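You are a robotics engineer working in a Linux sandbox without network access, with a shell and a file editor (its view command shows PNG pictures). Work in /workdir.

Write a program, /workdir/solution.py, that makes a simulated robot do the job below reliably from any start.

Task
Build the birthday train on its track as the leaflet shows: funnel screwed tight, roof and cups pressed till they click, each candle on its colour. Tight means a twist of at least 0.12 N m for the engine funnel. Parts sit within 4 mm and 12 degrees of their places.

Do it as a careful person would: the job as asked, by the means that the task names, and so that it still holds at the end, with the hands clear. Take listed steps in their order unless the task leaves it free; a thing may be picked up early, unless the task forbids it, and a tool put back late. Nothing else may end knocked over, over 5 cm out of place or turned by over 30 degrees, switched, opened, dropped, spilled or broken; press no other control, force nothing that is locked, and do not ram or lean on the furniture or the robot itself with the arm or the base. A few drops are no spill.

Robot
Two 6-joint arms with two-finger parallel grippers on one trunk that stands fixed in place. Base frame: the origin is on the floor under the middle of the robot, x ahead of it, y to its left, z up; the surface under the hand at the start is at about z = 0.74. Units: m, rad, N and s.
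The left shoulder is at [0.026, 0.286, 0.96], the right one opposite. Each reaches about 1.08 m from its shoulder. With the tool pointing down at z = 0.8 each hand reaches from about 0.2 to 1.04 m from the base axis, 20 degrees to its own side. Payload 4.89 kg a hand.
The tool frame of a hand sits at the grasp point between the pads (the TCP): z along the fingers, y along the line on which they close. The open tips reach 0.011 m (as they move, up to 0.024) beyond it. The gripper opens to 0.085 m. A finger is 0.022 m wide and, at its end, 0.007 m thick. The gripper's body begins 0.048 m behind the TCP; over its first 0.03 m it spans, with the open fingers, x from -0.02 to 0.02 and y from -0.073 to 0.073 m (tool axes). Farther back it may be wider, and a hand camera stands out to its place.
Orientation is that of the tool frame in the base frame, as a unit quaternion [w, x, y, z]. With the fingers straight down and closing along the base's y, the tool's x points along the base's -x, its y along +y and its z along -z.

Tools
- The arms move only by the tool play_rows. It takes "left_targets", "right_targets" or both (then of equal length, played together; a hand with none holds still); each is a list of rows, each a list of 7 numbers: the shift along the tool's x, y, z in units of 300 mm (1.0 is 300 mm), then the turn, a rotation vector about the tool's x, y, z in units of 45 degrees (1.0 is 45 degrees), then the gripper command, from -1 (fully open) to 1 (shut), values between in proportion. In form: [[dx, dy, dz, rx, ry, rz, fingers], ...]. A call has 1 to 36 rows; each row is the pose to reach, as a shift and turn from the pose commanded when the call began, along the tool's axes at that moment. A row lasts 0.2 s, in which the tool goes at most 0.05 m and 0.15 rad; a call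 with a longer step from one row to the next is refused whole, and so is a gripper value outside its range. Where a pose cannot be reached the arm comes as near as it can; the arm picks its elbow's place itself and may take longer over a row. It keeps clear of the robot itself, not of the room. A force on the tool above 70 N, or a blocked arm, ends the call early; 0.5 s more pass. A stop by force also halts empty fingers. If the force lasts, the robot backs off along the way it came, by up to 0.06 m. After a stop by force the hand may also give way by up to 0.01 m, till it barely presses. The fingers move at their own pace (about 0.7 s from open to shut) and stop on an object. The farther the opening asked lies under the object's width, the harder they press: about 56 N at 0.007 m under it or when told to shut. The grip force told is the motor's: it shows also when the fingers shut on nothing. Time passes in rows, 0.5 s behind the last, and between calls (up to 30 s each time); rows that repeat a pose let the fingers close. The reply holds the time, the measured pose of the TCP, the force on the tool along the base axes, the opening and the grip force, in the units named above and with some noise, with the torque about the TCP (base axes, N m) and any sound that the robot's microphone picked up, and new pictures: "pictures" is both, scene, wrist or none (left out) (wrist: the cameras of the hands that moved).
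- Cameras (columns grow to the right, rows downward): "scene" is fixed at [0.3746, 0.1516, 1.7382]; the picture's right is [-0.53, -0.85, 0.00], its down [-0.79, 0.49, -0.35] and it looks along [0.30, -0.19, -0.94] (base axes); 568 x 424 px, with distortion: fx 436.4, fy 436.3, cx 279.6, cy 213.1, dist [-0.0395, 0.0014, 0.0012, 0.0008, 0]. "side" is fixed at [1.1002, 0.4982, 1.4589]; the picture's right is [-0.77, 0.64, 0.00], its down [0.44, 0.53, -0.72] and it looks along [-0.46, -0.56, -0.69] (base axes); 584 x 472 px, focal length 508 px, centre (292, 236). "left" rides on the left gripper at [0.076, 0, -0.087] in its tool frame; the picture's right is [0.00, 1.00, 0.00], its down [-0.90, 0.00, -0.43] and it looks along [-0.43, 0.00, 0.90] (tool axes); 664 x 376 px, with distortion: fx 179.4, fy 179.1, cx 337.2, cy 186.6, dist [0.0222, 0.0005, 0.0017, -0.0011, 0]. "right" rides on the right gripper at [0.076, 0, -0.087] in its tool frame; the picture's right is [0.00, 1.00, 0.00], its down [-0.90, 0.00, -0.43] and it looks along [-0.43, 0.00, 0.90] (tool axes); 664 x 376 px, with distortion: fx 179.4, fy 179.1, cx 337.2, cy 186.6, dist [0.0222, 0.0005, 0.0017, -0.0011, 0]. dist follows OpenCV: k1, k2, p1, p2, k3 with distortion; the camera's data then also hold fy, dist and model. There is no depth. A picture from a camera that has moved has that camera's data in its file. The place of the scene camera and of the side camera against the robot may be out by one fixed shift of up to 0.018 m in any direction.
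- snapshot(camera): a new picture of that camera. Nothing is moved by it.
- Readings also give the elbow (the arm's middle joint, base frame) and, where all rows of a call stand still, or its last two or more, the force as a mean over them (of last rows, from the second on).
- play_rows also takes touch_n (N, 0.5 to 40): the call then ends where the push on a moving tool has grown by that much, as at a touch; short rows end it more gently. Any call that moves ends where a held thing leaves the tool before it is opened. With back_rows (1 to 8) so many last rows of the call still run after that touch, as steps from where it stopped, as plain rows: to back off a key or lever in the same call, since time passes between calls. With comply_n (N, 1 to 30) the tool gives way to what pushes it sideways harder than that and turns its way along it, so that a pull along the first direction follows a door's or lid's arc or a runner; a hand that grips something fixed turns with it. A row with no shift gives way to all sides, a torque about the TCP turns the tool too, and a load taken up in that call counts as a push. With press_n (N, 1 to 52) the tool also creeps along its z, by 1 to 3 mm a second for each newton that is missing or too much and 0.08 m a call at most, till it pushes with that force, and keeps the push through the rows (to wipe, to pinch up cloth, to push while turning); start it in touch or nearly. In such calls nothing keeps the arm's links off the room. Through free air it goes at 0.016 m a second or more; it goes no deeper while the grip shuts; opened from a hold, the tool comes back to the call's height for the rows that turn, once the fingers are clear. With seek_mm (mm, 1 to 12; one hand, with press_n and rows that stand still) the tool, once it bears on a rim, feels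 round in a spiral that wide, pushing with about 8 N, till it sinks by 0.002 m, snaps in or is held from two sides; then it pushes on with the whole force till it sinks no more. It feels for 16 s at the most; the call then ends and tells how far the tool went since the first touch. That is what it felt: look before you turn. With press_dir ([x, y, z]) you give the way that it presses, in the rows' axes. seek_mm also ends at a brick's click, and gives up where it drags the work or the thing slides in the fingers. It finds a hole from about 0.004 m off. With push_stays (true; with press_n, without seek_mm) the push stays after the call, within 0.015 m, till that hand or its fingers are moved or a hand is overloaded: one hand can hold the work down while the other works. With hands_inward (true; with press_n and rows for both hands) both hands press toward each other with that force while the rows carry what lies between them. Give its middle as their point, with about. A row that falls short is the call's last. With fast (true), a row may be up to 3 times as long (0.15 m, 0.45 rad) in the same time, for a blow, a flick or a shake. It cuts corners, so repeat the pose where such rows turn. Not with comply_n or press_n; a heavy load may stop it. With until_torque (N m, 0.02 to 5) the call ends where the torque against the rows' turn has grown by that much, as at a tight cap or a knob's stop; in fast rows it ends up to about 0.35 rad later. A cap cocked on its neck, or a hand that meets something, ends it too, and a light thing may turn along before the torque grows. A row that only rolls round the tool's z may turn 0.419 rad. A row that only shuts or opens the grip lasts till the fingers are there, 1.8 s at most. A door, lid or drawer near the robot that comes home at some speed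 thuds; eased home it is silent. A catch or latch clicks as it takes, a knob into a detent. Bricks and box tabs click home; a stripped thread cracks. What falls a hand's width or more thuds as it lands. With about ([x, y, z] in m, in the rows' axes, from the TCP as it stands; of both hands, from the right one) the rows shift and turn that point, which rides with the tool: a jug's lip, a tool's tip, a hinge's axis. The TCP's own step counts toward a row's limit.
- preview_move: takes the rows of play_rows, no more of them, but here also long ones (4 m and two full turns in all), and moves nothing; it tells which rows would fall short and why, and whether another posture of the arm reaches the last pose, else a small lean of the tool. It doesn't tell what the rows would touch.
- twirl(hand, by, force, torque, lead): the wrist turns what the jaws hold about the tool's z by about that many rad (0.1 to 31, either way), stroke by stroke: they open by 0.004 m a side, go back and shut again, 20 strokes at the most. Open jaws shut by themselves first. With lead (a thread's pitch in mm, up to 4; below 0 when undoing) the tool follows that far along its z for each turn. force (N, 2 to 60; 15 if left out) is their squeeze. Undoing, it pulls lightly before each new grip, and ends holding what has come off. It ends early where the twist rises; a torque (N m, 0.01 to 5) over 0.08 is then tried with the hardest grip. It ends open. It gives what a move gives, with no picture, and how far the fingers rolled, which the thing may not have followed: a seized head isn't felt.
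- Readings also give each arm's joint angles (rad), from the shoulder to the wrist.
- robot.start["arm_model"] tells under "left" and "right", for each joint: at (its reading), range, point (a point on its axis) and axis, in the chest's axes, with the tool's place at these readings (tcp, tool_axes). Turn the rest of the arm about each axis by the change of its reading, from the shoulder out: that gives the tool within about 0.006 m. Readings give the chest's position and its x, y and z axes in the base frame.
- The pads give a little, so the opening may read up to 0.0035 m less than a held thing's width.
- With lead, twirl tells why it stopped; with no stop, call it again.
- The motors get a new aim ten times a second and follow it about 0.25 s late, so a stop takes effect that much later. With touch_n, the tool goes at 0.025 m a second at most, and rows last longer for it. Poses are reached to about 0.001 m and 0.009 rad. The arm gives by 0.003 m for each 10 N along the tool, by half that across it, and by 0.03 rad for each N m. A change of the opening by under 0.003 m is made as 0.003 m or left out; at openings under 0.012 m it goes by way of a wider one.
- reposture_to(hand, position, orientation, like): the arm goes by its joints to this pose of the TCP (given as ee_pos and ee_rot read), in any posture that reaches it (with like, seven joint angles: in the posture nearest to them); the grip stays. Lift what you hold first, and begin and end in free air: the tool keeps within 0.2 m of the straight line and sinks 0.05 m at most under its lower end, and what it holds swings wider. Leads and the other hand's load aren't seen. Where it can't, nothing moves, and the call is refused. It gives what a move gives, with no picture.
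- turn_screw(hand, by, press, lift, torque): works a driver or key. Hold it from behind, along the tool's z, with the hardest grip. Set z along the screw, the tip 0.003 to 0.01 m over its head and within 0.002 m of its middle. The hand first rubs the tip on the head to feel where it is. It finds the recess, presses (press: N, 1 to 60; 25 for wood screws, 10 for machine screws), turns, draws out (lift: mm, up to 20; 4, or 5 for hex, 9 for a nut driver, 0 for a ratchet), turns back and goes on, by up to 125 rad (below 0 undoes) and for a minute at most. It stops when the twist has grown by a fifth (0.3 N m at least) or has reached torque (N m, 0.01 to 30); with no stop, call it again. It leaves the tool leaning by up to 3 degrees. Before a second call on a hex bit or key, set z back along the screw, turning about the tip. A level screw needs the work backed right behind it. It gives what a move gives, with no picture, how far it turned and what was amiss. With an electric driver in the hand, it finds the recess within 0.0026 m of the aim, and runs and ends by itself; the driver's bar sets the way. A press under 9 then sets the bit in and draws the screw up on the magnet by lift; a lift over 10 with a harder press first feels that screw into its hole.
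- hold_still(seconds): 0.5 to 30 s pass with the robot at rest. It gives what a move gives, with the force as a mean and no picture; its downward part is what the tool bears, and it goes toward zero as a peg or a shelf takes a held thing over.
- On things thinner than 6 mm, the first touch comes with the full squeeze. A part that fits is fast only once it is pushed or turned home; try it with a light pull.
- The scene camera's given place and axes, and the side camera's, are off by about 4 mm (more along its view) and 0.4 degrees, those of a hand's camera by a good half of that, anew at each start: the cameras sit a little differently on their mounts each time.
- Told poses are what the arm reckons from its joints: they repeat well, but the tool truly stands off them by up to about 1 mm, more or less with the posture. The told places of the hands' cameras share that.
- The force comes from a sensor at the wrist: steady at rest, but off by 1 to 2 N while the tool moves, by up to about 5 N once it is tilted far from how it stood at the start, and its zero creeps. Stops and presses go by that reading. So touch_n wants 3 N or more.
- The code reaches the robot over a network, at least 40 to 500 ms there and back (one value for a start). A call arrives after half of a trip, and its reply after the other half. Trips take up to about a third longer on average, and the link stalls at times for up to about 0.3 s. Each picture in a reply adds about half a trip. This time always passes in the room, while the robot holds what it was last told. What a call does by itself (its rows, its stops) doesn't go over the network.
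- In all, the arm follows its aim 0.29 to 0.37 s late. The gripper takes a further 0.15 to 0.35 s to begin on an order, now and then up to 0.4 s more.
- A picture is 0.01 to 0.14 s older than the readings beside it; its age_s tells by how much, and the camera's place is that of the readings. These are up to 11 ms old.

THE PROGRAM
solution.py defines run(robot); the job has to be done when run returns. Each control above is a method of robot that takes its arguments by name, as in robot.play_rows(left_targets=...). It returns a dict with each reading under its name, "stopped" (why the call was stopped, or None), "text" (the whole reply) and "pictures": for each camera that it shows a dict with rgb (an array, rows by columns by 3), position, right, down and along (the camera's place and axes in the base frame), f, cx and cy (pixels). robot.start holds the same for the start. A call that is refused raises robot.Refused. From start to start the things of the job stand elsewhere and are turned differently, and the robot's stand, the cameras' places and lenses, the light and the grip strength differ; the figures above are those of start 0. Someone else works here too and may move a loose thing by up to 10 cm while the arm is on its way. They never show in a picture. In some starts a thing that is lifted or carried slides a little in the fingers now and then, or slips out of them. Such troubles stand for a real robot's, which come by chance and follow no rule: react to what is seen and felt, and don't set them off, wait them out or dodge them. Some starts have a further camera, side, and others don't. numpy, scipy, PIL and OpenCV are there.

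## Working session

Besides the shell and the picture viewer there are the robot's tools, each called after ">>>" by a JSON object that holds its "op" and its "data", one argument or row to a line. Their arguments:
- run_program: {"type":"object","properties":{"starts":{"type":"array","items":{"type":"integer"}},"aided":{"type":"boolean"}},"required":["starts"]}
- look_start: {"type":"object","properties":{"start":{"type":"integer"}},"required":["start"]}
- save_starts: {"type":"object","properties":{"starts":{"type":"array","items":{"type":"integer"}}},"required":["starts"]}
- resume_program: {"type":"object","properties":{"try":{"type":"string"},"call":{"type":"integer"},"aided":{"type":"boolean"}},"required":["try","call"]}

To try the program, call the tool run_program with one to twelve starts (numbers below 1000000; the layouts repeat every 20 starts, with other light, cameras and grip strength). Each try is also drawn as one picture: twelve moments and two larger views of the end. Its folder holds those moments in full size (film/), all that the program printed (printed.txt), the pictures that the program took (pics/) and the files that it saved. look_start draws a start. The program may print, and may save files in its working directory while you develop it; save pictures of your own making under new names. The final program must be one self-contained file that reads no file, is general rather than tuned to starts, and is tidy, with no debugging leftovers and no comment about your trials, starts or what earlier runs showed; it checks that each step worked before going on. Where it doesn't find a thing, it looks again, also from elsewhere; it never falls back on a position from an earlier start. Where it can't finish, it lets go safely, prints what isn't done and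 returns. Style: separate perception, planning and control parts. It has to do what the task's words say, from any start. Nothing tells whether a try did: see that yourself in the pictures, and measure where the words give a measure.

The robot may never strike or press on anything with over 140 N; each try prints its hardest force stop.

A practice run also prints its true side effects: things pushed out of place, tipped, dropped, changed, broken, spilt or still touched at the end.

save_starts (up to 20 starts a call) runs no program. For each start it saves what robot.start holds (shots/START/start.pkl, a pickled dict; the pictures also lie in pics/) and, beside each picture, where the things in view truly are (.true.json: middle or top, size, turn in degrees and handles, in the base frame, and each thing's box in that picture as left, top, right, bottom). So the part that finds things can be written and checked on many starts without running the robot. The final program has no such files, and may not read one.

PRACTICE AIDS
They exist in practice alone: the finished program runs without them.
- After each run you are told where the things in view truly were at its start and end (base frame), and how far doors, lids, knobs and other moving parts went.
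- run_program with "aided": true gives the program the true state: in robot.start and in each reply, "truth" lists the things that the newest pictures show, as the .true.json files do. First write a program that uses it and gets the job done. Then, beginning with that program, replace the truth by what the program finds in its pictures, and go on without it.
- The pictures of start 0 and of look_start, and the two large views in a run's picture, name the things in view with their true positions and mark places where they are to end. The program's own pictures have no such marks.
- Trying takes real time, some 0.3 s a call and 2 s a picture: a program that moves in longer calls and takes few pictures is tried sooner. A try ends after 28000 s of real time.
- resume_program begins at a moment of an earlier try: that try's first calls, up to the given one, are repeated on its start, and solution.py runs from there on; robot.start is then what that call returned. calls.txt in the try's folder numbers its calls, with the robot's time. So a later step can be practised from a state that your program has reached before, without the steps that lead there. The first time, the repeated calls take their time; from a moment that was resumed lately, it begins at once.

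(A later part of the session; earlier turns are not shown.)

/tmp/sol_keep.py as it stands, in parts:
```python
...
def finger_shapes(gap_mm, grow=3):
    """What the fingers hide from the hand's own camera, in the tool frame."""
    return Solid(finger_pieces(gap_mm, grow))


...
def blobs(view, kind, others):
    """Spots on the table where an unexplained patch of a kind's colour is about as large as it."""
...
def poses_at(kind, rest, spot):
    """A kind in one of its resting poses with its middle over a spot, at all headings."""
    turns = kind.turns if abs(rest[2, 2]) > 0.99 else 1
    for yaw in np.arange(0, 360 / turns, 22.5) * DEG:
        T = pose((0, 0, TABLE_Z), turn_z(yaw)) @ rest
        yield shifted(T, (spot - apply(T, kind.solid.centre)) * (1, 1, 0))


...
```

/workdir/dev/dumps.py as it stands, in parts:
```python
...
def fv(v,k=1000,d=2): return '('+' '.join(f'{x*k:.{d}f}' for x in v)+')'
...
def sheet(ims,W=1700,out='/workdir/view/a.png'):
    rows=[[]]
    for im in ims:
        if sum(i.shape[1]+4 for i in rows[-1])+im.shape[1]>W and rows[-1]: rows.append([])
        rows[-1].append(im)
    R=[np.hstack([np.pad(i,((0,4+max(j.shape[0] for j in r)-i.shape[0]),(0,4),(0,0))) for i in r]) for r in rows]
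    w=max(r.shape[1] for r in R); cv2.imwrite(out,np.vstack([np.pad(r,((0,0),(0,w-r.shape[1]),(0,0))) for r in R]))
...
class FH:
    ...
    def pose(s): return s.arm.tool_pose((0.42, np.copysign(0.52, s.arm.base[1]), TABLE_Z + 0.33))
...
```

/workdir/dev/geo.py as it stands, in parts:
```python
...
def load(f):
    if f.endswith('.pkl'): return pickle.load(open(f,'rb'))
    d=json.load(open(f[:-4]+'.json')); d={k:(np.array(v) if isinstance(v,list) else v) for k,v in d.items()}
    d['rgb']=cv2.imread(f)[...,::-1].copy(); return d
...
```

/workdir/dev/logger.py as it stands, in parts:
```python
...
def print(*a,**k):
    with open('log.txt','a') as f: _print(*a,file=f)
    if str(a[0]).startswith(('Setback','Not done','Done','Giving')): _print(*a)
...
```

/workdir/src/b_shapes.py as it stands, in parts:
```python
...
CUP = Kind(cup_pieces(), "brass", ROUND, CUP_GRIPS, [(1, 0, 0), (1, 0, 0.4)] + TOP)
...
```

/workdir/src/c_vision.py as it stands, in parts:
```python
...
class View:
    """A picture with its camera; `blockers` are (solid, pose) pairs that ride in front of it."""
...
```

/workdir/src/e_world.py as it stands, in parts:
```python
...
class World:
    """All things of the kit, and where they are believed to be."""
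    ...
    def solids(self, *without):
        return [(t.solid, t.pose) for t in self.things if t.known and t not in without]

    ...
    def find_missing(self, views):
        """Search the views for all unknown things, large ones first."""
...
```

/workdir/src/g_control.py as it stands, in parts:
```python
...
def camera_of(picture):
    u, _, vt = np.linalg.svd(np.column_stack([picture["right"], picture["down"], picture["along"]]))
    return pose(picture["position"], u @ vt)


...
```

View /workdir/runs/039_start114/film.png

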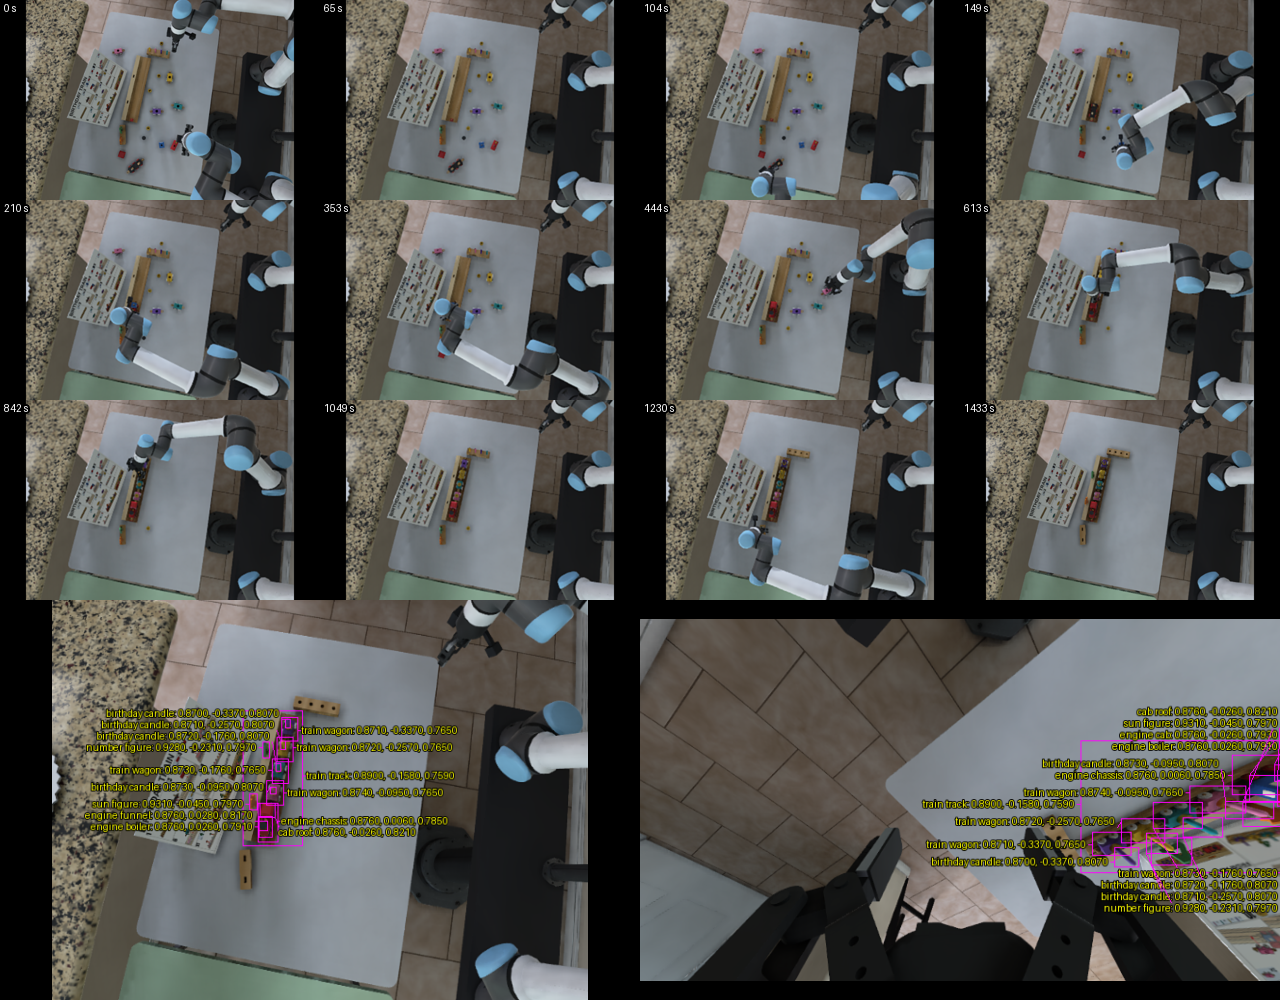

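```bash
cd /workdir && sed -n 1,40p runs/039_start114/log.txt | cut -c1-220; grep -n "^-- cup" runs/039_start114/log.txt; sed -n 225,250p runs/039_start114/log.txt | cut -c1-200; ls runs/039_start114 | head -150 | tr '\n' ' '
```

```text
    rack candle rack (0.735 -0.448 0.740) 0.43 0.24
    rack candle rack (0.915 0.192 0.740) 0.49 0.04
    rack candle rack (0.917 0.187 0.740) 0.54 0.03
    rack candle rack (0.918 0.183 0.740) 0.53 0.03
    rack candle rack (0.792 -0.440 0.740) 0.81 0.72
    rack candle rack (0.792 -0.440 0.740) 0.80 0.72
    rack candle rack (0.794 0.360 0.740) 0.43 0.00
    rack candle rack (0.786 -0.448 0.740) 0.71 0.62
    rack candle rack (0.905 0.184 0.740) 0.50 0.03
    rack candle rack (0.912 0.188 0.740) 0.53 0.02
    rack figure rack (0.917 0.179 0.740) 0.71 0.77
    rack figure rack (0.918 0.174 0.740) 0.82 0.79
    rack figure rack (0.680 -0.299 0.740) 0.42 0.01
    rack figure rack (0.794 0.357 0.740) 0.50 0.01
    rack figure rack (0.913 0.173 0.740) 0.79 0.77
SURVEY missing []
CAL right teal wagon m0.89(-0.62 0.27 0.63)(-0.01 0.04 -3.05) (2.16 -0.18 0.24)(-0.26 0.28 0.05)
CAL left teal wagon m0.92(-0.30 0.58 -0.53)(0.02 -0.00 -0.04) (0.82 -0.96 -6.33)(-0.03 -0.19 -0.16)
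LEAF [('pink', 'teal', 'yellow', 'purple'), ('orange', 'green')] m0.89(-2.63 -1.91 1.98)(0.90 -0.17 0.86)
  t 95.2 cpu 38 call 22
-- chassis seen True m0.84 *m0.84(0.20 -0.41 -0.26)(-0.01 0.07 -0.07) m0.46 (0.791 0.356 0.740)
  grip left x tilt 0 gap 10.1 F (0.5 0.1 -0.2) N 46.9 
  inhand *m0.87(-0.39 0.18 -0.06)(-0.17 -0.21 -0.24) gap 10.1
  target True m0.92(-0.60 -0.03 -0.10)(-0.03 -0.08 -0.11)
  felt (0.39 -0.12 0.55)(-0.24 -0.23 -0.16) F (-0.2 -0.1 0.7) M [0.03, -0.05, 0.01] gap 10.1 stopped in row 12 (left hand): touch
  placed chassis m0.83  (0.05 0.21 0.25)(0.16 0.17 -0.21) (61.9 0.3)
  t 131.5 cpu 41 call 36
-- cab seen True *m0.86(-0.30 1.01 0.41)(-0.15 -0.04 0.47) m0.86 (0.647 0.195 0.741)
  grip right y tilt 10 gap 33.9 F (0.6 -0.1 0.4) N 46.1 
  inhand *m0.85(0.24 -0.14 -0.12)(-0.01 0.07 -0.04) gap 33.9
  target True m0.77(-0.15 1.79 0.31)(0.08 0.10 -0.45)
  felt (0.12 -0.30 0.77)(0.02 -0.08 -0.03) F (0.1 0.1 1.2) M [-0.04, 0.01, 0.01] gap 33.9 stopped in row 27 (right hand): touch
  placed cab m0.91  (0.17 0.56 1.25)(0.99 -0.11 -0.15) 
  t 169.9 cpu 43 call 50
-- boiler seen True *m0.86(0.06 -0.45 -0.32)(0.10 0.19 -0.01) m0.86 m0.59 (0.564 0.184 0.740)
  grip left y tilt 10 gap 32.8 F (-0.9 -1.3 0.5) N 37.7 
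  inhand *m0.78(0.24 0.27 0.02)(0.26 -0.01 -0.20) m0.77(0.26 0.26 0.01)(0.27 -0.00 -0.21) m0.78(0.27 0.27 -0.03)(0.27 -0.04 -0.22) gap 32.8
  target True m0.77(-0.10 -1.76 -0.15)(0.07 -0.10 -0.39)
  felt (-0.07 -0.21 0.22)(-0.11 -0.27 -0.22) F (-0.8 -1.0 1.0) M [0.14, -0.05, 0.04] gap 32.8 stopped in row 24 (left hand): touch
  placed boiler m0.76  (0.02 -0.42 0.53)(-0.70 0.54 0.18) 
95:-- cup 1 seen True m0.82 *m0.82(-1.08 -0.04 0.53)(-0.01 -0.07 -0.37) (0.796 -0.153 0.741)
108:-- cup 2 seen True m0.76 *m0.77(-0.58 0.13 0.56)(0.00 0.03 -0.52) (0.781 -0.525 0.741)
119:-- cup 3 seen True *m0.86(0.02 -0.77 0.69)(0.01 0.03 0.39) m0.84 (0.754 -0.272 0.741)
124:-- cup 3 seen True m0.77 *m0.79(-0.66 -0.40 0.61)(-0.02 -0.02 0.58) (0.580 -0.203 0.741)
136:-- cup 4 seen False *m0.00(-0.00 0.00 -0.00)(-0.00 -0.00 -0.00) m0.00 m0.00 (0.754 -0.272 0.740)
157:-- cup 4 seen True *m0.83(0.68 1.12 0.34)(-0.01 -0.05 0.31) m0.81 (0.757 0.104 0.740)
  felt (-0.14 -0.36 11.83)(0.19 -0.41 -0.18) F (-1.0 1.5 0.1) M [-0.16, -0.18, -0.05] gap 49.1 stopped in row 3 (left hand): touch
  felt (0.20 -0.16 9.72)(0.11 -0.16 0.15) F (-0.9 1.3 -0.3) M [-0.24, -0.06, -0.08] gap 49.1 stopped in row 11 (left hand): touch
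  felt (0.50 0.04 -2.28)(-0.12 -0.15 0.09) F (-0.4 0.8 -0.1) M [-0.18, -0.11, -0.06] gap 49.1 stopped in row 8 (left hand): touch
  placed sun m0.86  (0.72 -0.36 -0.41)(-0.27 0.65 0.37) 
  final chassis m0.58  (-1.62 0.33 -0.77)(-0.13 -0.99 0.11) (61.0 0.3)
  final pink wagon m0.62  (-2.63 -0.99 0.34)(0.50 -0.30 -0.52) (161.4 -0.9)
  final teal wagon m0.70  (-2.34 -1.10 0.38)(0.16 -0.58 -0.02) (241.8 -1.1)
  final yellow wagon m0.80  (-1.59 -1.20 0.14)(0.52 -0.49 -0.01) (322.5 -1.1)
  final purple wagon m0.67  (-1.19 -0.87 0.27)(0.47 0.05 -0.08) (402.8 -0.8)
  final pink candle m0.68  (0.15 -0.14 1.34)(-0.60 -1.19 -0.32) 
  final teal candle m0.68  (0.46 -0.48 0.87)(0.12 -0.57 -0.53) 
  final yellow candle m0.69  (0.53 -0.20 -0.29)(0.15 0.18 0.39) 
  final purple candle m0.77  (0.43 -0.79 -0.42)(-0.61 0.56 2.24) 
  final number m0.54  (0.16 -0.50 -1.02)(-0.43 -0.23 0.13) 
  final sun m0.87  (-0.29 0.30 -0.54)(-0.23 -0.72 -0.26) 
  t 1421.0 cpu 196 call 487
Done: the train is built
calls.txt d000_leaf_22.pkl d001_pick_25.pkl d002_inhand_31.pkl d003_target_31.pkl d004_placed_36.pkl d005_pick_39.pkl d006_inhand_45.pkl d007_target_45.pkl d008_placed_50.pkl d009_pick_54.pkl d010_inhand_60.pkl d011_target_60.pkl d012_placed_65.pkl d013_pick_67.pkl d014_inhand_73.pkl d015_target_73.pkl d016_pick_90.pkl d017_inhand_97.pkl d018_target_97.pkl d019_placed_102.pkl d020_pick_113.pkl d021_inhand_118.pkl d022_placed_123.pkl d023_pick_126.pkl d024_inhand_132.pkl d025_target_132.pkl d026_placed_137.pkl d027_pick_139.pkl d028_inhand_145.pkl d029_target_145.pkl d030_placed_150.pkl d031_pick_152.pkl d032_inhand_158.pkl d033_target_158.pkl d034_placed_163.pkl d035_pick_165.pkl d036_inhand_171.pkl d037_target_171.pkl d038_placed_176.pkl d039_pick_178.pkl d040_inhand_184.pkl d041_target_184.pkl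 d042_placed_190.pkl d043_pick_200.pkl d044_inhand_206.pkl d045_target_206.pkl d046_placed_211.pkl d047_pick_221.pkl d048_inhand_226.pkl d049_placed_231.pkl d050_pick_233.pkl d051_inhand_239.pkl d052_target_239.pkl d053_placed_244.pkl d054_pick_256.pkl d055_anyhow_268.pkl d056_anyhow_273.pkl d057_anyhow_278.pkl d058_anyhow_283.pkl d059_anyhow_330.pkl d060_pick_333.pkl d061_inhand_339.pkl d062_target_339.pkl d063_placed_344.pkl d064_pick_355.pkl d065_inhand_361.pkl d066_target_361.pkl d067_placed_366.pkl d068_pick_368.pkl d069_inhand_374.pkl d070_target_374.pkl d071_placed_379.pkl d072_pick_381.pkl d073_inhand_387.pkl d074_target_387.pkl d075_placed_392.pkl d076_pick_394.pkl d077_inhand_400.pkl d078_target_400.pkl d079_placed_405.pkl d080_pick_408.pkl d081_inhand_413.pkl d082_placed_418.pkl d083_pick_421.pkl d084_inhand_427.pkl d085_target_427.pkl d086_placed_432.pkl d087_pick_436.pkl d088_inhand_442.pkl d089_pick_456.pkl d090_inhand_462.pkl d091_target_462.pkl d092_inspect_487.pkl d092_placed_482.pkl film film.png log.txt ov001_pick_chassis.jpg ov002_inhand_chassis.jpg ov003_target_chassis.jpg ov004_placed_chassis.jpg ov005_pick_cab.jpg ov006_inhand_cab.jpg ov007_target_cab.jpg ov008_placed_cab.jpg ov009_pick_boiler.jpg ov010_inhand_boiler.jpg ov011_target_boiler.jpg ov012_placed_boiler.jpg ov013_pick_funnel.jpg ov014_inhand_funnel.jpg ov015_target_funnel.jpg ov016_pick_roof.jpg ov017_inhand_roof.jpg ov018_target_roof.jpg ov019_placed_roof.jpg ov020_pick_pink_wagon.jpg ov021_inhand_pink_wagon.jpg ov022_placed_pink_wagon.jpg ov023_pick_pink_wagon.jpg ov024_inhand_pink_wagon.jpg ov025_target_pink_wagon.jpg ov026_placed_pink_wagon.jpg ov027_pick_teal_wagon.jpg ov028_inhand_teal_wagon.jpg ov029_target_teal_wagon.jpg ov030_placed_teal_wagon.jpg ov031_pick_yellow_wagon.jpg ov032_inhand_yellow_wagon.jpg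 ov033_target_yellow_wagon.jpg ov034_placed_yellow_wagon.jpg ov035_pick_purple_wagon.jpg ov036_inhand_purple_wagon.jpg ov037_target_purple_wagon.jpg ov038_placed_purple_wagon.jpg ov039_pick_cup_1.jpg ov040_inhand_cup_1.jpg ov041_target_cup_1.jpg ov042_placed_cup_1.jpg ov043_pick_cup_2.jpg ov044_inhand_cup_2.jpg ov045_target_cup_2.jpg ov046_placed_cup_2.jpg ov047_pick_cup_3.jpg ov048_inhand_cup_3.jpg ov049_placed_cup_3.jpg ov050_pick_cup_3.jpg ov051_inhand_cup_3.jpg ov052_target_cup_3.jpg 
```

```bash
cd /workdir && cat src/d_fitting.py
```

```text
def twice(R):
    """A rotation for six-vectors that are made of a shift and a turn."""
    return np.kron(np.eye(2), R)


def edge_equations(view, edges, T, about, span):
    """How far the found edges lie off the model's, with the rates for the thing and for the camera."""
    found, weight = find_edges(view, edges, T, span)
    points = apply(T, edges.points)
    pixels = view.project(points[:, None] + np.vstack([np.zeros(3), 0.01 * MM * np.eye(3)]))
    miss = ((found - pixels[:, 0]) * edges.across).sum(1)
    rate = ((pixels[:, 1:] - pixels[:, :1]) * edges.across[:, None]).sum(2) / (0.01 * MM)
    by_thing = np.hstack([rate, np.cross(points - about, rate)])
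    by_camera = -np.hstack([rate, np.cross(points - view.camera[:3, 3], rate)]) @ twice(view.camera[:3, :3])
    return miss, weight / (1 + (4 * miss / span) ** 2) ** 2, by_thing, by_camera


@dataclass
class Body:
    """Solids that move as one, each with its pose in the body, and how well the pose is known."""
    members: list
    pose: np.ndarray
    spread: np.ndarray
    axes: np.ndarray = field(default_factory=lambda: np.eye(3))
    focus: np.ndarray = None
    confirmed: np.ndarray = None
    expected: np.ndarray = None

    @property
    def match(self):
        """The share of its outline that the views confirm."""
        return self.confirmed.sum() / (self.expected.sum() + 5)

    @property
    def is_refuted(self):
        """Whether any view speaks against it; what a view hardly shows is not refuted."""
        return (self.confirmed < 0.33 * (self.expected - 25)).any()

    def placed(self):
        return [(solid, self.pose @ T) for solid, T in self.members]


def spread(shift_mm, height_mm, tilt_deg, yaw_deg):
    return np.array([shift_mm * MM] * 2 + [height_mm * MM] + [tilt_deg * DEG] * 2 + [yaw_deg * DEG])


def fit_bodies(views, bodies, others, spans=(6, 4, 3, 2.5), camera_spread=None):
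    """Move the bodies until their edges meet those in the views; may also find the camera's error."""
    priors = [twice(b.axes) @ np.diag(b.spread ** -2.0) @ twice(b.axes.T) for b in bodies]
    priors.append(np.diag((np.full(6, 1e-9) if camera_spread is None else camera_spread) ** -2.0))
    prior, state = block_diag(*priors), np.zeros(6 * len(priors))
    first_poses, first_cameras = [b.pose for b in bodies], [v.camera for v in views]
    pivots = [apply(b.pose, b.members[0][0].centre) if b.focus is None else b.focus for b in bodies]
    for span in spans:
        sightings = list(body_edges(views, bodies, others))
        for _ in range(2):
            normal, slope = prior.copy(), -prior @ state
            hits = np.zeros((len(bodies), len(views), 2))
            for b, v, T, edges in sightings:
                miss, weight, by_thing, by_camera = edge_equations(views[v], edges, bodies[b].pose @ T, pivots[b], span)
                index = np.r_[6 * b:6 * b + 6, -6:0]
                rates = np.hstack([by_thing, by_camera])
                normal[np.ix_(index, index)] += rates.T @ (rates * weight[:, None]) / EDGE_NOISE ** 2
                slope[index] += rates.T @ (weight * miss) / EDGE_NOISE ** 2
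                outline = edges.sides[:, 0] != edges.sides[:, 1]
                tolerance = np.maximum(0.9, 0.6 * MM * np.linalg.norm(by_thing[:, :3], axis=1))
                hits[b, v] += (outline & (weight > 0.03) & (np.abs(miss) < tolerance)).sum(), outline.sum()
            state = state + np.linalg.solve(normal, slope)
            for b, body in enumerate(bodies):
                body.pose = nudged(first_poses[b], state[6 * b:6 * b + 6], pivots[b])
                body.confirmed, body.expected = hits[b].T
            error = pose(state[-6:-3], turn(state[-3:]))
            for view, camera in zip(views, first_cameras):
                view.camera = camera @ error
    return error


def best_fit(views, guesses, others):
    """Fit several guesses at one body, each by itself; returns the one that matches best."""
    for body in guesses:
        fit_bodies(views, [body], others)
    return max(guesses, key=lambda body: body.match)


def body_edges(views, bodies, others):
    placed = [member for body in bodies for member in body.placed()]
    count = itertools.count()
    for b, body in enumerate(bodies):
        for solid, T in body.members:
            k = next(count)
            rest = placed[:k] + placed[k + 1:] + list(others)
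            for v, view in enumerate(views):
                edges = visible_edges(view, solid, body.pose @ T, rest, body.focus)
                if len(edges.points) > 3:
                    yield b, v, T, edges


class Pattern:
    """Points that views show of a solid, and points just round it, to be scored at nearby poses.

    With `alone`, points count only where no other thing could account for the colour.
    """

    def __init__(self, views, solid, T, others=(), cells=26, alone=False):
        self.pose, self.centre = T, apply(T, solid.centre)
        self.groups, self.visible, self.area = [], 0.0, 0.0
        for view in views:
            self.add(view, solid, list(others) + view.blockers, cells, alone)
        self.visible /= len(views)

    def add(self, view, solid, others, cells, alone):
        corners = view.project(apply(self.pose, solid.vertices))
        low, high = corners.min(0), corners.max(0)
        if (high < 0).any() or (low > view.size).any() or (high - low > 2 * view.size.max()).any():
            return
        step = max(np.sqrt(np.prod(high - low)) / cells, 0.9)
        rim = max(2, round(2.5 / step))
        lines = [np.arange(a - rim * step, b + (rim + 1) * step, step) for a, b in zip(low, high)]
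        grid = np.stack(np.meshgrid(*lines), -1)
        pixels = grid.reshape(-1, 2)
        rays = view.rays(pixels)
        depth, material, _ = view.cast(solid, self.pose, rays)
        inside = np.isfinite(depth)
        if not inside.any():
            return
        other_depth, other_material = view.first_hit(others, rays)
        shown = inside & view.contains(pixels) & (np.isinf(other_depth) if alone else other_depth > depth - 2 * MM)
        self.visible += shown.sum() / inside.sum()
        self.area += shown.sum() * step ** 2
        gap, nearest = distance_transform_edt(~inside.reshape(grid.shape[:2]), return_indices=True)
        nearest, gap = np.ravel_multi_index(nearest, grid.shape[:2]).ravel(), gap.ravel()
        unlike = (other_material != material[nearest]) & (other_depth > depth[nearest])
        plain = np.isinf(other_depth) if alone else unlike
        around = (gap > 1.2 / step) & (gap <= rim) & plain & view.contains(pixels) & shown[nearest]
        points = view.camera[:3, 3] + rays * depth[nearest, None]
        for name in np.unique(material[shown]):
            self.groups.append((view, name, points[shown & (material == name)],
                                points[around & (material[nearest] == name) & (name not in PALE)]))

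    def scores(self, moves):
        """The score, up to 1, after each of some (shift, turn) moves."""
        total, weights, spill, around = np.zeros(len(moves)), 1e-9, np.zeros(len(moves)), 5
        turns = Rotation.from_rotvec(moves[:, 3:]).as_matrix().transpose(0, 2, 1)
        for view, name, inner, outer in self.groups:
            points = (np.vstack([inner, outer]) - self.centre) @ turns + self.centre + moves[:, None, :3]
            fits = view.sample(view.colour_map(name), view.project(points))
            weight = len(inner) ** 0.5 * (0.4 if name in PALE else 1)
            total, weights = total + weight * fits[:, :len(inner)].mean(1), weights + weight
            spill, around = spill + fits[:, len(inner):].sum(1), around + len(outer)
        return total / weights - 0.7 * spill / around

    def score(self):
        return self.scores(np.zeros((1, 6)))[0]

    def climb(self, steps, rounds):
        """The best (score, pose) found by trying sums of the given steps, ever finer."""
        signs = np.array(list(itertools.product((0, -1, 1), repeat=len(steps))))
        trials = signs[np.count_nonzero(signs, 1) <= (3 if len(steps) == 3 else 2)] @ steps
        move, best = np.zeros(6), 0.0
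        for _ in range(rounds):
            scores = self.scores(move + trials)
            k = scores.argmax()
            move, best = move + trials[k], scores[k]
            if k == 0:
                trials = trials / 2
        return best, nudged(self.pose, move, self.centre)


def sliding_steps(shift, angle):
    return np.array([[shift, 0, 0, 0, 0, 0], [0, shift, 0, 0, 0, 0], [0, 0, 0, 0, 0, angle]])


def by_colours(views, solid, T, others, shift=4 * MM):
    """A pose slid and turned until the solid's colours best meet those in the views."""
    angle = min(shift / solid.radius, 1.5 * DEG * shift / MM)
    return Pattern(views, solid, T, others).climb(sliding_steps(shift, angle), 8)[1]


def best_match(solid, guesses, others):
    """The best (score, pose) of a solid on the table, from rough (view, pose) guesses."""
    steps = sliding_steps(min(solid.radius / 4, 0.02), 8 * DEG)
    found = [(0.0, T, view) for view, T in guesses]
    for keep, rounds, scale, cells in ((len(found), 3, 1, 18), (10, 8, 0.6, 26), (4, 8, 0.25, 34)):
        free = ((Pattern([view], solid, T, others, cells, alone=True), view) for _, T, view in found
                if rounds == 3 or not touches(solid, raised(T, 1 * MM), others, -5 * MM))
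        found = [(*p.climb(scale * steps, rounds), view) for p, view in itertools.islice(free, keep) if p.visible > 0.5]
        found.sort(key=lambda match: -match[0])
    return found[0][:2] if found else (0.0, None)


def blobs(view, kind, others):
    """Spots on the table where an unexplained patch of a kind's colour is about as large as it."""
    mask = (view.colour_map(kind.colour) > 0.45).astype(np.uint8)
    mask = cv2.morphologyEx(mask, cv2.MORPH_CLOSE, np.ones((3, 3), np.uint8))
    rows, columns = np.nonzero(mask[::2, ::2])
    if not len(rows):
        return []
    pixels = 2 * np.column_stack([columns, rows])
    level = TABLE_Z + (kind.solid.high - kind.solid.low).min() / 2
    free = on_table(view.on_level(pixels, level))
    if free.any():
        free[free] = np.isinf(view.first_hit(list(others) + view.blockers, view.rays(pixels[free]))[0])
    mask = np.zeros_like(mask[::2, ::2])
    mask[rows[free], columns[free]] = 1
    _, _, stats, centres = cv2.connectedComponentsWithStats(mask)
    spots = []
    for area, centre in zip(4 * stats[1:, cv2.CC_STAT_AREA], 2 * centres[1:]):
        spot = view.on_level(centre[None], level)[0]
        sight = spot - view.camera[:3, 3]
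        scale = view.focal[0] / (sight @ view.camera[:3, 2])
        if 0.08 < area / (np.median(kind.solid.high - kind.solid.low) * 2 * kind.solid.radius * scale ** 2) < 3:
            spots.append(spot)
    return spots


def on_table(points):
    return ((points[..., :2] > TABLE_AREA[0]) & (points[..., :2] < TABLE_AREA[1])).all(-1)


def poses_at(kind, rest, spot):
    """A kind in one of its resting poses with its middle over a spot, at all headings."""
    turns = kind.turns if abs(rest[2, 2]) > 0.99 else 1
    for yaw in np.arange(0, 360 / turns, 22.5) * DEG:
        T = pose((0, 0, TABLE_Z), turn_z(yaw)) @ rest
        yield shifted(T, (spot - apply(T, kind.solid.centre)) * (1, 1, 0))


def stray_colour(view, colour, others):
    """At half size: a colour where no known solid accounts for it, where the view can tell, and its depths."""
    shown = view.colour_map(colour)[::2, ::2]
    pixels = 2 * np.indices(shown.shape)[::-1].reshape(2, -1).T
    depth, material = (a.reshape(shown.shape) for a in view.first_hit(others + view.blockers, view.rays(pixels)))
    explained = np.zeros_like(shown)
    for name in set(np.unique(material)) - {""}:
        near = cv2.dilate((material == name).astype(np.float32), np.ones((5, 5)))
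        anything = name in (colour, "paper") or (colour == "black" and name in (HOLE, "groove"))
        explained = np.maximum(explained, near * (1 if anything else view.colour_map(name)[::2, ::2]))
    return np.dstack([shown * (1 - explained), 1 - shown * explained, np.minimum(depth, 9)]).astype(np.float32)


def stray_spots(views, kind, others, middle, reach, cell):
    """Points within reach of a middle where views agree on stray colour of a kind, the clearest first."""
    axes = [np.arange(c - reach, c + reach, cell) for c in middle[:2]] + [TABLE_Z + np.arange(cell / 2, 0.09, cell)]
    points = np.stack(np.meshgrid(*axes, indexing="ij"), -1)
    votes, voters = np.zeros((2, *points.shape[:3]))
    for view in views:
        pixels = view.project(points)
        stray, sure, depth = np.moveaxis(view.sample(stray_colour(view, kind.colour, others), pixels / 2), -1, 0)
        sight = points - view.camera[:3, 3]
        in_sight = view.contains(pixels) & (depth > np.linalg.norm(sight, axis=-1) - cell) & (sight[..., 2] < 0)
        votes, voters = votes + in_sight * stray, voters + in_sight * sure
    away = np.linalg.norm(points[..., :2] - middle[:2], axis=-1) / reach
    filled = (votes / (voters + 0.5)) ** 3 * on_table(points) * np.exp((TABLE_Z - points[..., 2]) / 0.08 - away ** 2)
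    spots = []
    while len(spots) < 4 and (density := gaussian_filter(filled, 6 * MM / cell)).max() > 0.015:
        peak = points.reshape(-1, 3)[density.argmax()]
        near = np.linalg.norm(points - peak, axis=-1) < 1.3 * kind.solid.radius + cell
        spots.append(np.average(points[near], 0, filled[near] + 1e-9))
        log("spot", spots[-1], density.max())
        filled[np.linalg.norm(points - spots[-1], axis=-1) < 1.3 * kind.solid.radius + cell] = filled[near] = 0
    return spots


def attitudes(kind):
    """Rotations that cover all the ways in which a kind can lie."""
    count = 120 if kind.turns == ROUND else 36
    height, around = np.linspace(1, -1, count), np.arange(count) * np.pi * (3 - 5 ** 0.5)
    radius = np.sqrt(1 - height ** 2)
    axes = np.column_stack([radius * np.cos(around), radius * np.sin(around), height])
    return [turn_onto(UP, axis) @ turn_z(spin * DEG) for axis in axes for spin in np.arange(0, 360 / kind.turns, 30)]


def distinct(kind, matches):
    """The (score, pose) matches, best first, without those that are much like a better one."""
    kept = []
    for score, T in sorted(matches, key=lambda match: -match[0]):
        twins = (T @ np.array(kind.symmetries))[:, :3, :3]
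        if all((twins * other[:3, :3]).sum((1, 2)).max() < 1 + 2 * np.cos(20 * DEG) for _, other in kept):
            kept.append((score, T))
    return kept


def likely_poses(kind, views, others, spot):
    """The best few poses, in any attitude, of a kind whose colour shows round a spot."""
    reach = kind.solid.radius + 0.06
    others = [(solid, T) for solid, T in others if solid.is_near(apply(inverse(T), spot[None]), reach)]
    steps = np.diag(np.repeat([4 * MM, 9 * DEG], 3))
    found = [(0.0, pose(spot - R @ kind.heart, R)) for R in attitudes(kind)]
    for keep, rounds, scale, cells in ((len(found), 0, 1, 12), (80, 4, 1, 14), (24, 6, 0.7, 20), (10, 8, 0.4, 28)):
        above = (raised(T, max(TABLE_Z - lowest(kind.solid, T), 0)) for _, T in found[:keep])
        patterns = [p for p in (Pattern(views, kind.solid, T, others, cells) for T in above) if p.visible > 0.3]
        found = distinct(kind, [p.climb(scale * steps, rounds) if rounds else (p.score(), p.pose) for p in patterns])
    return [T for _, T in found]
```

```bash
cd /workdir && cat > /tmp/c1.py <<'EOF'
exec(open('/workdir/dev/dumps.py').read())
last=None
for f in sorted(glob.glob('runs/039_start114/d0[0-5]*.pkl')):
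    d=pickle.load(open(f,'rb'))
    s=' '.join(fv(d['world'][f'cup {k}'][2][:3,3],1,3) if d['world'][f'cup {k}'][2] is not None else 'None' for k in range(1,5))
    if s!=last: print(f[-22:],s)
    last=s
EOF
python /tmp/c1.py | head -8; ls runs/039_start114 | tail -n +150 | grep -v "^ov" | tr '\n' ' '; ls runs/039_start114/pics | head -12; cat dev/logger.py | head -70
```

```text
rt114/d000_leaf_22.pkl (0.796 -0.153 0.741) (0.780 -0.526 0.740) (0.754 -0.271 0.740) (0.754 -0.272 0.740)
14/d040_inhand_184.pkl (0.875 -0.096 0.796) (0.780 -0.526 0.740) (0.754 -0.271 0.740) (0.754 -0.272 0.740)
14/d042_placed_190.pkl (0.874 -0.095 0.770) (0.780 -0.526 0.740) (0.754 -0.271 0.740) (0.754 -0.272 0.740)
t114/d043_pick_200.pkl (0.874 -0.095 0.770) (0.781 -0.525 0.741) (0.754 -0.271 0.740) (0.754 -0.272 0.740)
14/d044_inhand_206.pkl (0.874 -0.095 0.770) (0.874 -0.176 0.797) (0.754 -0.271 0.740) (0.754 -0.272 0.740)
14/d046_placed_211.pkl (0.874 -0.095 0.770) (0.872 -0.175 0.770) (0.754 -0.271 0.740) (0.754 -0.272 0.740)
t114/d047_pick_221.pkl (0.874 -0.095 0.770) (0.872 -0.175 0.770) (0.754 -0.272 0.741) (0.754 -0.272 0.740)
14/d048_inhand_226.pkl (0.874 -0.095 0.770) (0.872 -0.175 0.770) (0.580 -0.200 0.756) (0.754 -0.272 0.740)
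pics printed.txt solution.py state110.pkl state137.pkl state150.pkl state163.pkl state176.pkl state198.pkl state219.pkl state22.pkl state254.pkl state353.pkl state36.pkl state366.pkl state379.pkl state392.pkl state405.pkl state432.pkl state487.pkl state50.pkl state65.pkl state88.pkl 000_left.json
000_left.png
000_right.json
000_right.png
000_scene.json
000_scene.png
000_side.json
000_side.png
002_left.json
002_left.png
003_left.json
003_left.png
import pickle, time
_N=[0]
_print=print
def print(*a,**k):
    with open('log.txt','a') as f: _print(*a,file=f)
    if str(a[0]).startswith(('Setback','Not done','Done','Giving')): _print(*a)
def _f(v,k=1000,d=2): return '('+' '.join(f'{x*k:.{d}f}' for x in v)+')'
def _d(A,B):
    return _f(A[:3,3]-B[:3,3])+_f(rotvec_of(A[:3,:3]@B[:3,:3].T),57.3)
def _ov(view,placed,centre,half=70,s=3,name=''):
    pts=[]
    for i,(so,T) in enumerate(placed):
        if np.linalg.norm(apply(T,so.centre)-centre)>so.radius+.06: continue
        e=visible_edges(view,so,T,placed[:i]+placed[i+1:],most=400)
        if len(e.points): pts.append(view.project(apply(T,e.points)))
    c=view.project(np.array(centre)); lo=np.clip(c-half,0,np.maximum(view.size-2*half,0)).astype(int); hi=lo+2*half
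    im=np.clip(view.rgb[lo[1]:hi[1],lo[0]:hi[0],::-1]*150,0,255).astype(np.uint8)
    im=cv2.resize(im,None,fx=s,fy=s,interpolation=cv2.INTER_CUBIC)
    for P in pts:
        for u in ((P-lo+.5)*s-.5).round().astype(int):
            if 0<=u[0]<im.shape[1] and 0<=u[1]<im.shape[0]: im[u[1],u[0]]=(0,255,0)
    cv2.putText(im,name,(2,12),0,0.45,(0,0,255),1)
    return im
def _save(name,views,placed,centre,**k):
    _N[0]+=1
    cv2.imwrite(f'ov{_N[0]:03d}_{name.replace(" ","_")}.jpg',np.hstack([_ov(v,placed,centre,name=name,**k) for v in views]))
def _extra(hand):
    t=hand.link.reading['text'].split('\n')
    return ' | '.join(l for l in t if not l.startswith(('left','right','chest','t:'))).replace("the force on the tool changed by as much as was asked; the commanded pose now lies on the row's line, as far along as the tool got",'touch')[:300]
_fit=fit_bodies; LAST={}
def fit_bodies(views,bodies,*a,**k):
    old=[b.pose for b in bodies]; r=_fit(views,bodies,*a,**k)
    LAST['fit']=' '.join(f'm{b.match:.2f}{_d(b.pose,o)}' for b,o in zip(bodies,old)); return r
_bf=best_fit
def best_fit(views,gs,*a,**k):
    old=[b.pose for b in gs]; r=_bf(views,gs,*a,**k)
    LAST['fit']=' '.join(f'*m{b.match:.2f}{_d(b.pose,o)}' if b is r else f'm{b.match:.2f}' for b,o in zip(gs,old)); return r
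def log(what,*a):
    if what=='calibrate':
        hand,target,views,e=a; print('CAL',hand.side,target.name,LAST['fit'],e is not None and _f(e[:3,3])+_f(rotvec_of(e),57.3))
    elif what=='leaflet':
        print('LEAF',a[1],LAST['fit']); _dump('leaf',[a[0]],a[2])
    elif what=='setback':
        b=LAST['b']; b.hands=b.crew.hands; print('  SETBACK call',CALLS[0],'t',b.link.reading['t'],[(h.side,h.load and h.load.name,_f(h.pose[:3,3],1,3),h.gap,h.asked_gap) for h in b.hands],_extra(b.hands[0]))
    elif what=='survey': print('SURVEY missing',[t.name for t in a[0].missing()])
    elif what=='search':
        print('  search missing',[t.name for t in a[0].missing()]); _dump('search',[a[2]],a[0])
    elif what=='rack': print('    rack',a[0].name,_f(a[1][:3,3],1,3),'%.2f %.2f'%a[2:])
    elif what=='spot': print('    spot',_f(a[0],1,3),'%.3f'%a[1])
    elif what=='anyhow':
        t,views,bodies,merits,spot,world=a; o=np.argsort(merits)[::-1]
        print('  anyhow',t.name,len(views),*['%.2f/%.2f up%.2f'%(merits[k],bodies[k].match,bodies[k].pose[2,2]) for k in o[:5]],len(o) and _f(apply(bodies[o[0]].pose,t.solid.centre),1,3),'cpu %.0f'%time.process_time(),flush=True)
        _save('anyhow '+t.name,views,world.solids(t)+(bodies[o[0]].placed() if len(o) else []),spot,half=50); _dump('anyhow',views,world,(t.name,spot,len(o) and bodies[o[0]].pose))
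    elif what=='move':
        if VERBOSE: print('    move',_d(a[0].pose,a[1]))
    elif what=='pick':
        part,views,seen,world=a; print('--',part.name,'seen',seen,LAST['fit'],_f(part.pose[:3,3],1,3)); _save('pick '+part.name,views,world.solids(),part.middle); _dump('pick',views,world)
    elif what=='grip':
        hand,tr=a; print('  grip',hand.side,tr.grasp.grip.axis,'tilt %.0f gap %.1f'%(np.degrees(np.arccos(min(1,-hand.pose[2,2]))),hand.gap*1000),'F',_f(hand.force,1,1),'N',hand.link.reading[hand.side+'_grasp_force'],'' if tr.step.base else 'STOPOVER')
    elif what=='fit': LAST['bodies']=[a[0]]
    elif what=='refit': LAST['bodies'].append(a[0])
    elif what=='inhand':
        hand,part,body,view,world=a; bodies=LAST['bodies']; d=inverse(hand.pose); c=pose(part.solid.centre)
        print('  inhand',*['%sm%.2f%s'%('*'*(b is body),b.match,_d(d@b.pose@c,part.local@c)) for b in bodies],'gap %.1f'%(hand.gap*1000)); _save('inhand '+part.name,[view],body.placed()+world.solids(part),part.middle); _dump('inhand',[view],world,hand.pose)
    elif what=='target':
        step,views,seen,world=a; print('  target',seen,LAST['fit']); _save('target '+step.part.name,views,world.solids(step.part),step.goal()[:3,3]); _dump('target',views,world)
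    elif what in('felt','sought','pressed','twirled','dragged'):
        if what=='dragged': print('  drag by',_f(a[2],d=0))
        hand,T=a[:2]; r=hand.link.reading; print('  '+what,_d(hand.pose,T),'F',_f(hand.force,1,1),'M',r[hand.side+'_wrist_torque'],'gap %.1f'%(hand.gap*1000),_extra(hand))
    elif what=='placed':
```

```bash
cd /workdir && ls runs/039_start114/pics/*.png | head -12; cat > /tmp/c2.py <<'EOF'
exec(open('/workdir/dev/dumps.py').read())
import json
def rawview(f):
    p=json.load(open(f[:-4]+'.json')); p['rgb']=cv2.imread(f)[...,::-1].copy()
    C=camera_of(p); told=np.column_stack([[0,1,0],[-.9,0,-.43],[-.43,0,.9]]); u,_,vt=np.linalg.svd(told); told=u@vt
    R=C[:3,:3]@told.T; tool=pose(C[:3,3]-R@np.array([.076,0,-.087]),R)
    return View(p,C,[(finger_shapes(85),tool)])
fs=[f for f in sorted(glob.glob('runs/039_start114/pics/*.png')) if '/000_' not in f][:5]
views=[rawview(f) for f in fs]
w=World(); 
bm=best_match
def best_match(s,g,o):
    r=bm(s,g,o)
    if s is CUP.solid: print(len(g),r[0],r[1][:3,3])
    return r
w.find_missing(views)
for c in w.cups: print(c.pose[:3,3])
others=w.solids(*w.cups)
for v in views:
    for spot in blobs(v,CUP,others):
        print(views.index(v),spot,bm(CUP.solid,[(v,T) for T in poses_at(CUP,np.eye(4),spot)],others)[0])
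EOF
python /tmp/c2.py
```

```text
runs/039_start114/pics/000_left.png
runs/039_start114/pics/000_right.png
runs/039_start114/pics/000_scene.png
runs/039_start114/pics/000_side.png
runs/039_start114/pics/002_left.png
runs/039_start114/pics/003_left.png
runs/039_start114/pics/005_left.png
runs/039_start114/pics/008_right.png
runs/039_start114/pics/009_right.png
runs/039_start114/pics/010_right.png
runs/039_start114/pics/012_right.png
runs/039_start114/pics/013_right.png
30 0.8074462907297781 [ 0.7981 -0.1441  0.74  ]
29 0.8385561287013248 [ 0.7707 -0.5066  0.74  ]
28 0.8056088423634161 [ 0.7568 -0.2594  0.74  ]
27 0.8379281998312587 [ 0.7526 -0.2739  0.74  ]
[ 0.7981 -0.1441  0.74  ]
[ 0.7707 -0.5066  0.74  ]
[ 0.7568 -0.2594  0.74  ]
[ 0.7526 -0.2739  0.74  ]
0 [ 0.6623 -0.2367  0.7493] 0.0
0 [0.7571 0.105  0.7493] 0.6176029869402044
0 [ 0.728  -0.3987  0.7493] 0.0
0 [ 0.7764 -0.509   0.7493] 0.8385561287013248
1 [ 0.6645 -0.2357  0.7493] 0.0
1 [ 0.6856 -0.2333  0.7493] 0.0
1 [ 0.7564 -0.2653  0.7493] 0.8056088423634161
1 [0.7591 0.1036 0.7493] 0.7479756251487194
1 [ 0.7983 -0.1484  0.7493] 0.8074462907297781
2 [ 0.6265 -0.086   0.7493] 0.0
2 [0.7615 0.1031 0.7493] 0.7818916846003499
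2 [ 0.8007 -0.1546  0.7493] 0.7506034768117875
2 [ 0.758  -0.2735  0.7493] 0.7404158926183124
2 [ 0.782  -0.522   0.7493] 0.7100333003530109
3 [ 0.6744 -0.3131  0.7493] 0.0
3 [ 0.6975 -0.3029  0.7493] 0.0
3 [ 0.755  -0.2782  0.7493] 0.5892833840943326
3 [0.7426 0.0906 0.7493] 0.0
3 [ 0.8016 -0.1568  0.7493] 0.7045766248879468
3 [ 0.865  -0.3942  0.7493] 0.0
4 [ 0.6596 -0.2883  0.7493] 0.0
4 [ 0.6791 -0.3201  0.7493] 0.0
4 [0.7541 0.1047 0.7493] 0.747246608101073
4 [ 0.706  -0.4645  0.7493] 0.0
4 [ 0.7512 -0.2749  0.7493] 0.7066689212699573
4 [ 0.7525 -0.4678  0.7493] 0.0
4 [ 0.7948 -0.1542  0.7493] 0.726052739773488
4 [ 0.7788 -0.5333  0.7493] 0.686108017382466
4 [ 0.8675 -0.3937  0.7493] 0.0
4 [ 0.859  -0.4694  0.7493] 0.0
```

```bash
cd /workdir && ls runs/039_start114/ov*sun* && python - <<'EOF'
import cv2,glob,numpy as np
exec(open('/workdir/dev/dumps.py').read())
sheet([cv2.imread(f) for f in sorted(glob.glob('runs/039_start114/ov*sun*'))])
EOF
```

```text
runs/039_start114/ov087_pick_sun.jpg
runs/039_start114/ov088_inhand_sun.jpg
runs/039_start114/ov089_pick_sun.jpg
runs/039_start114/ov090_inhand_sun.jpg
runs/039_start114/ov091_target_sun.jpg
runs/039_start114/ov092_placed_sun.jpg
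```

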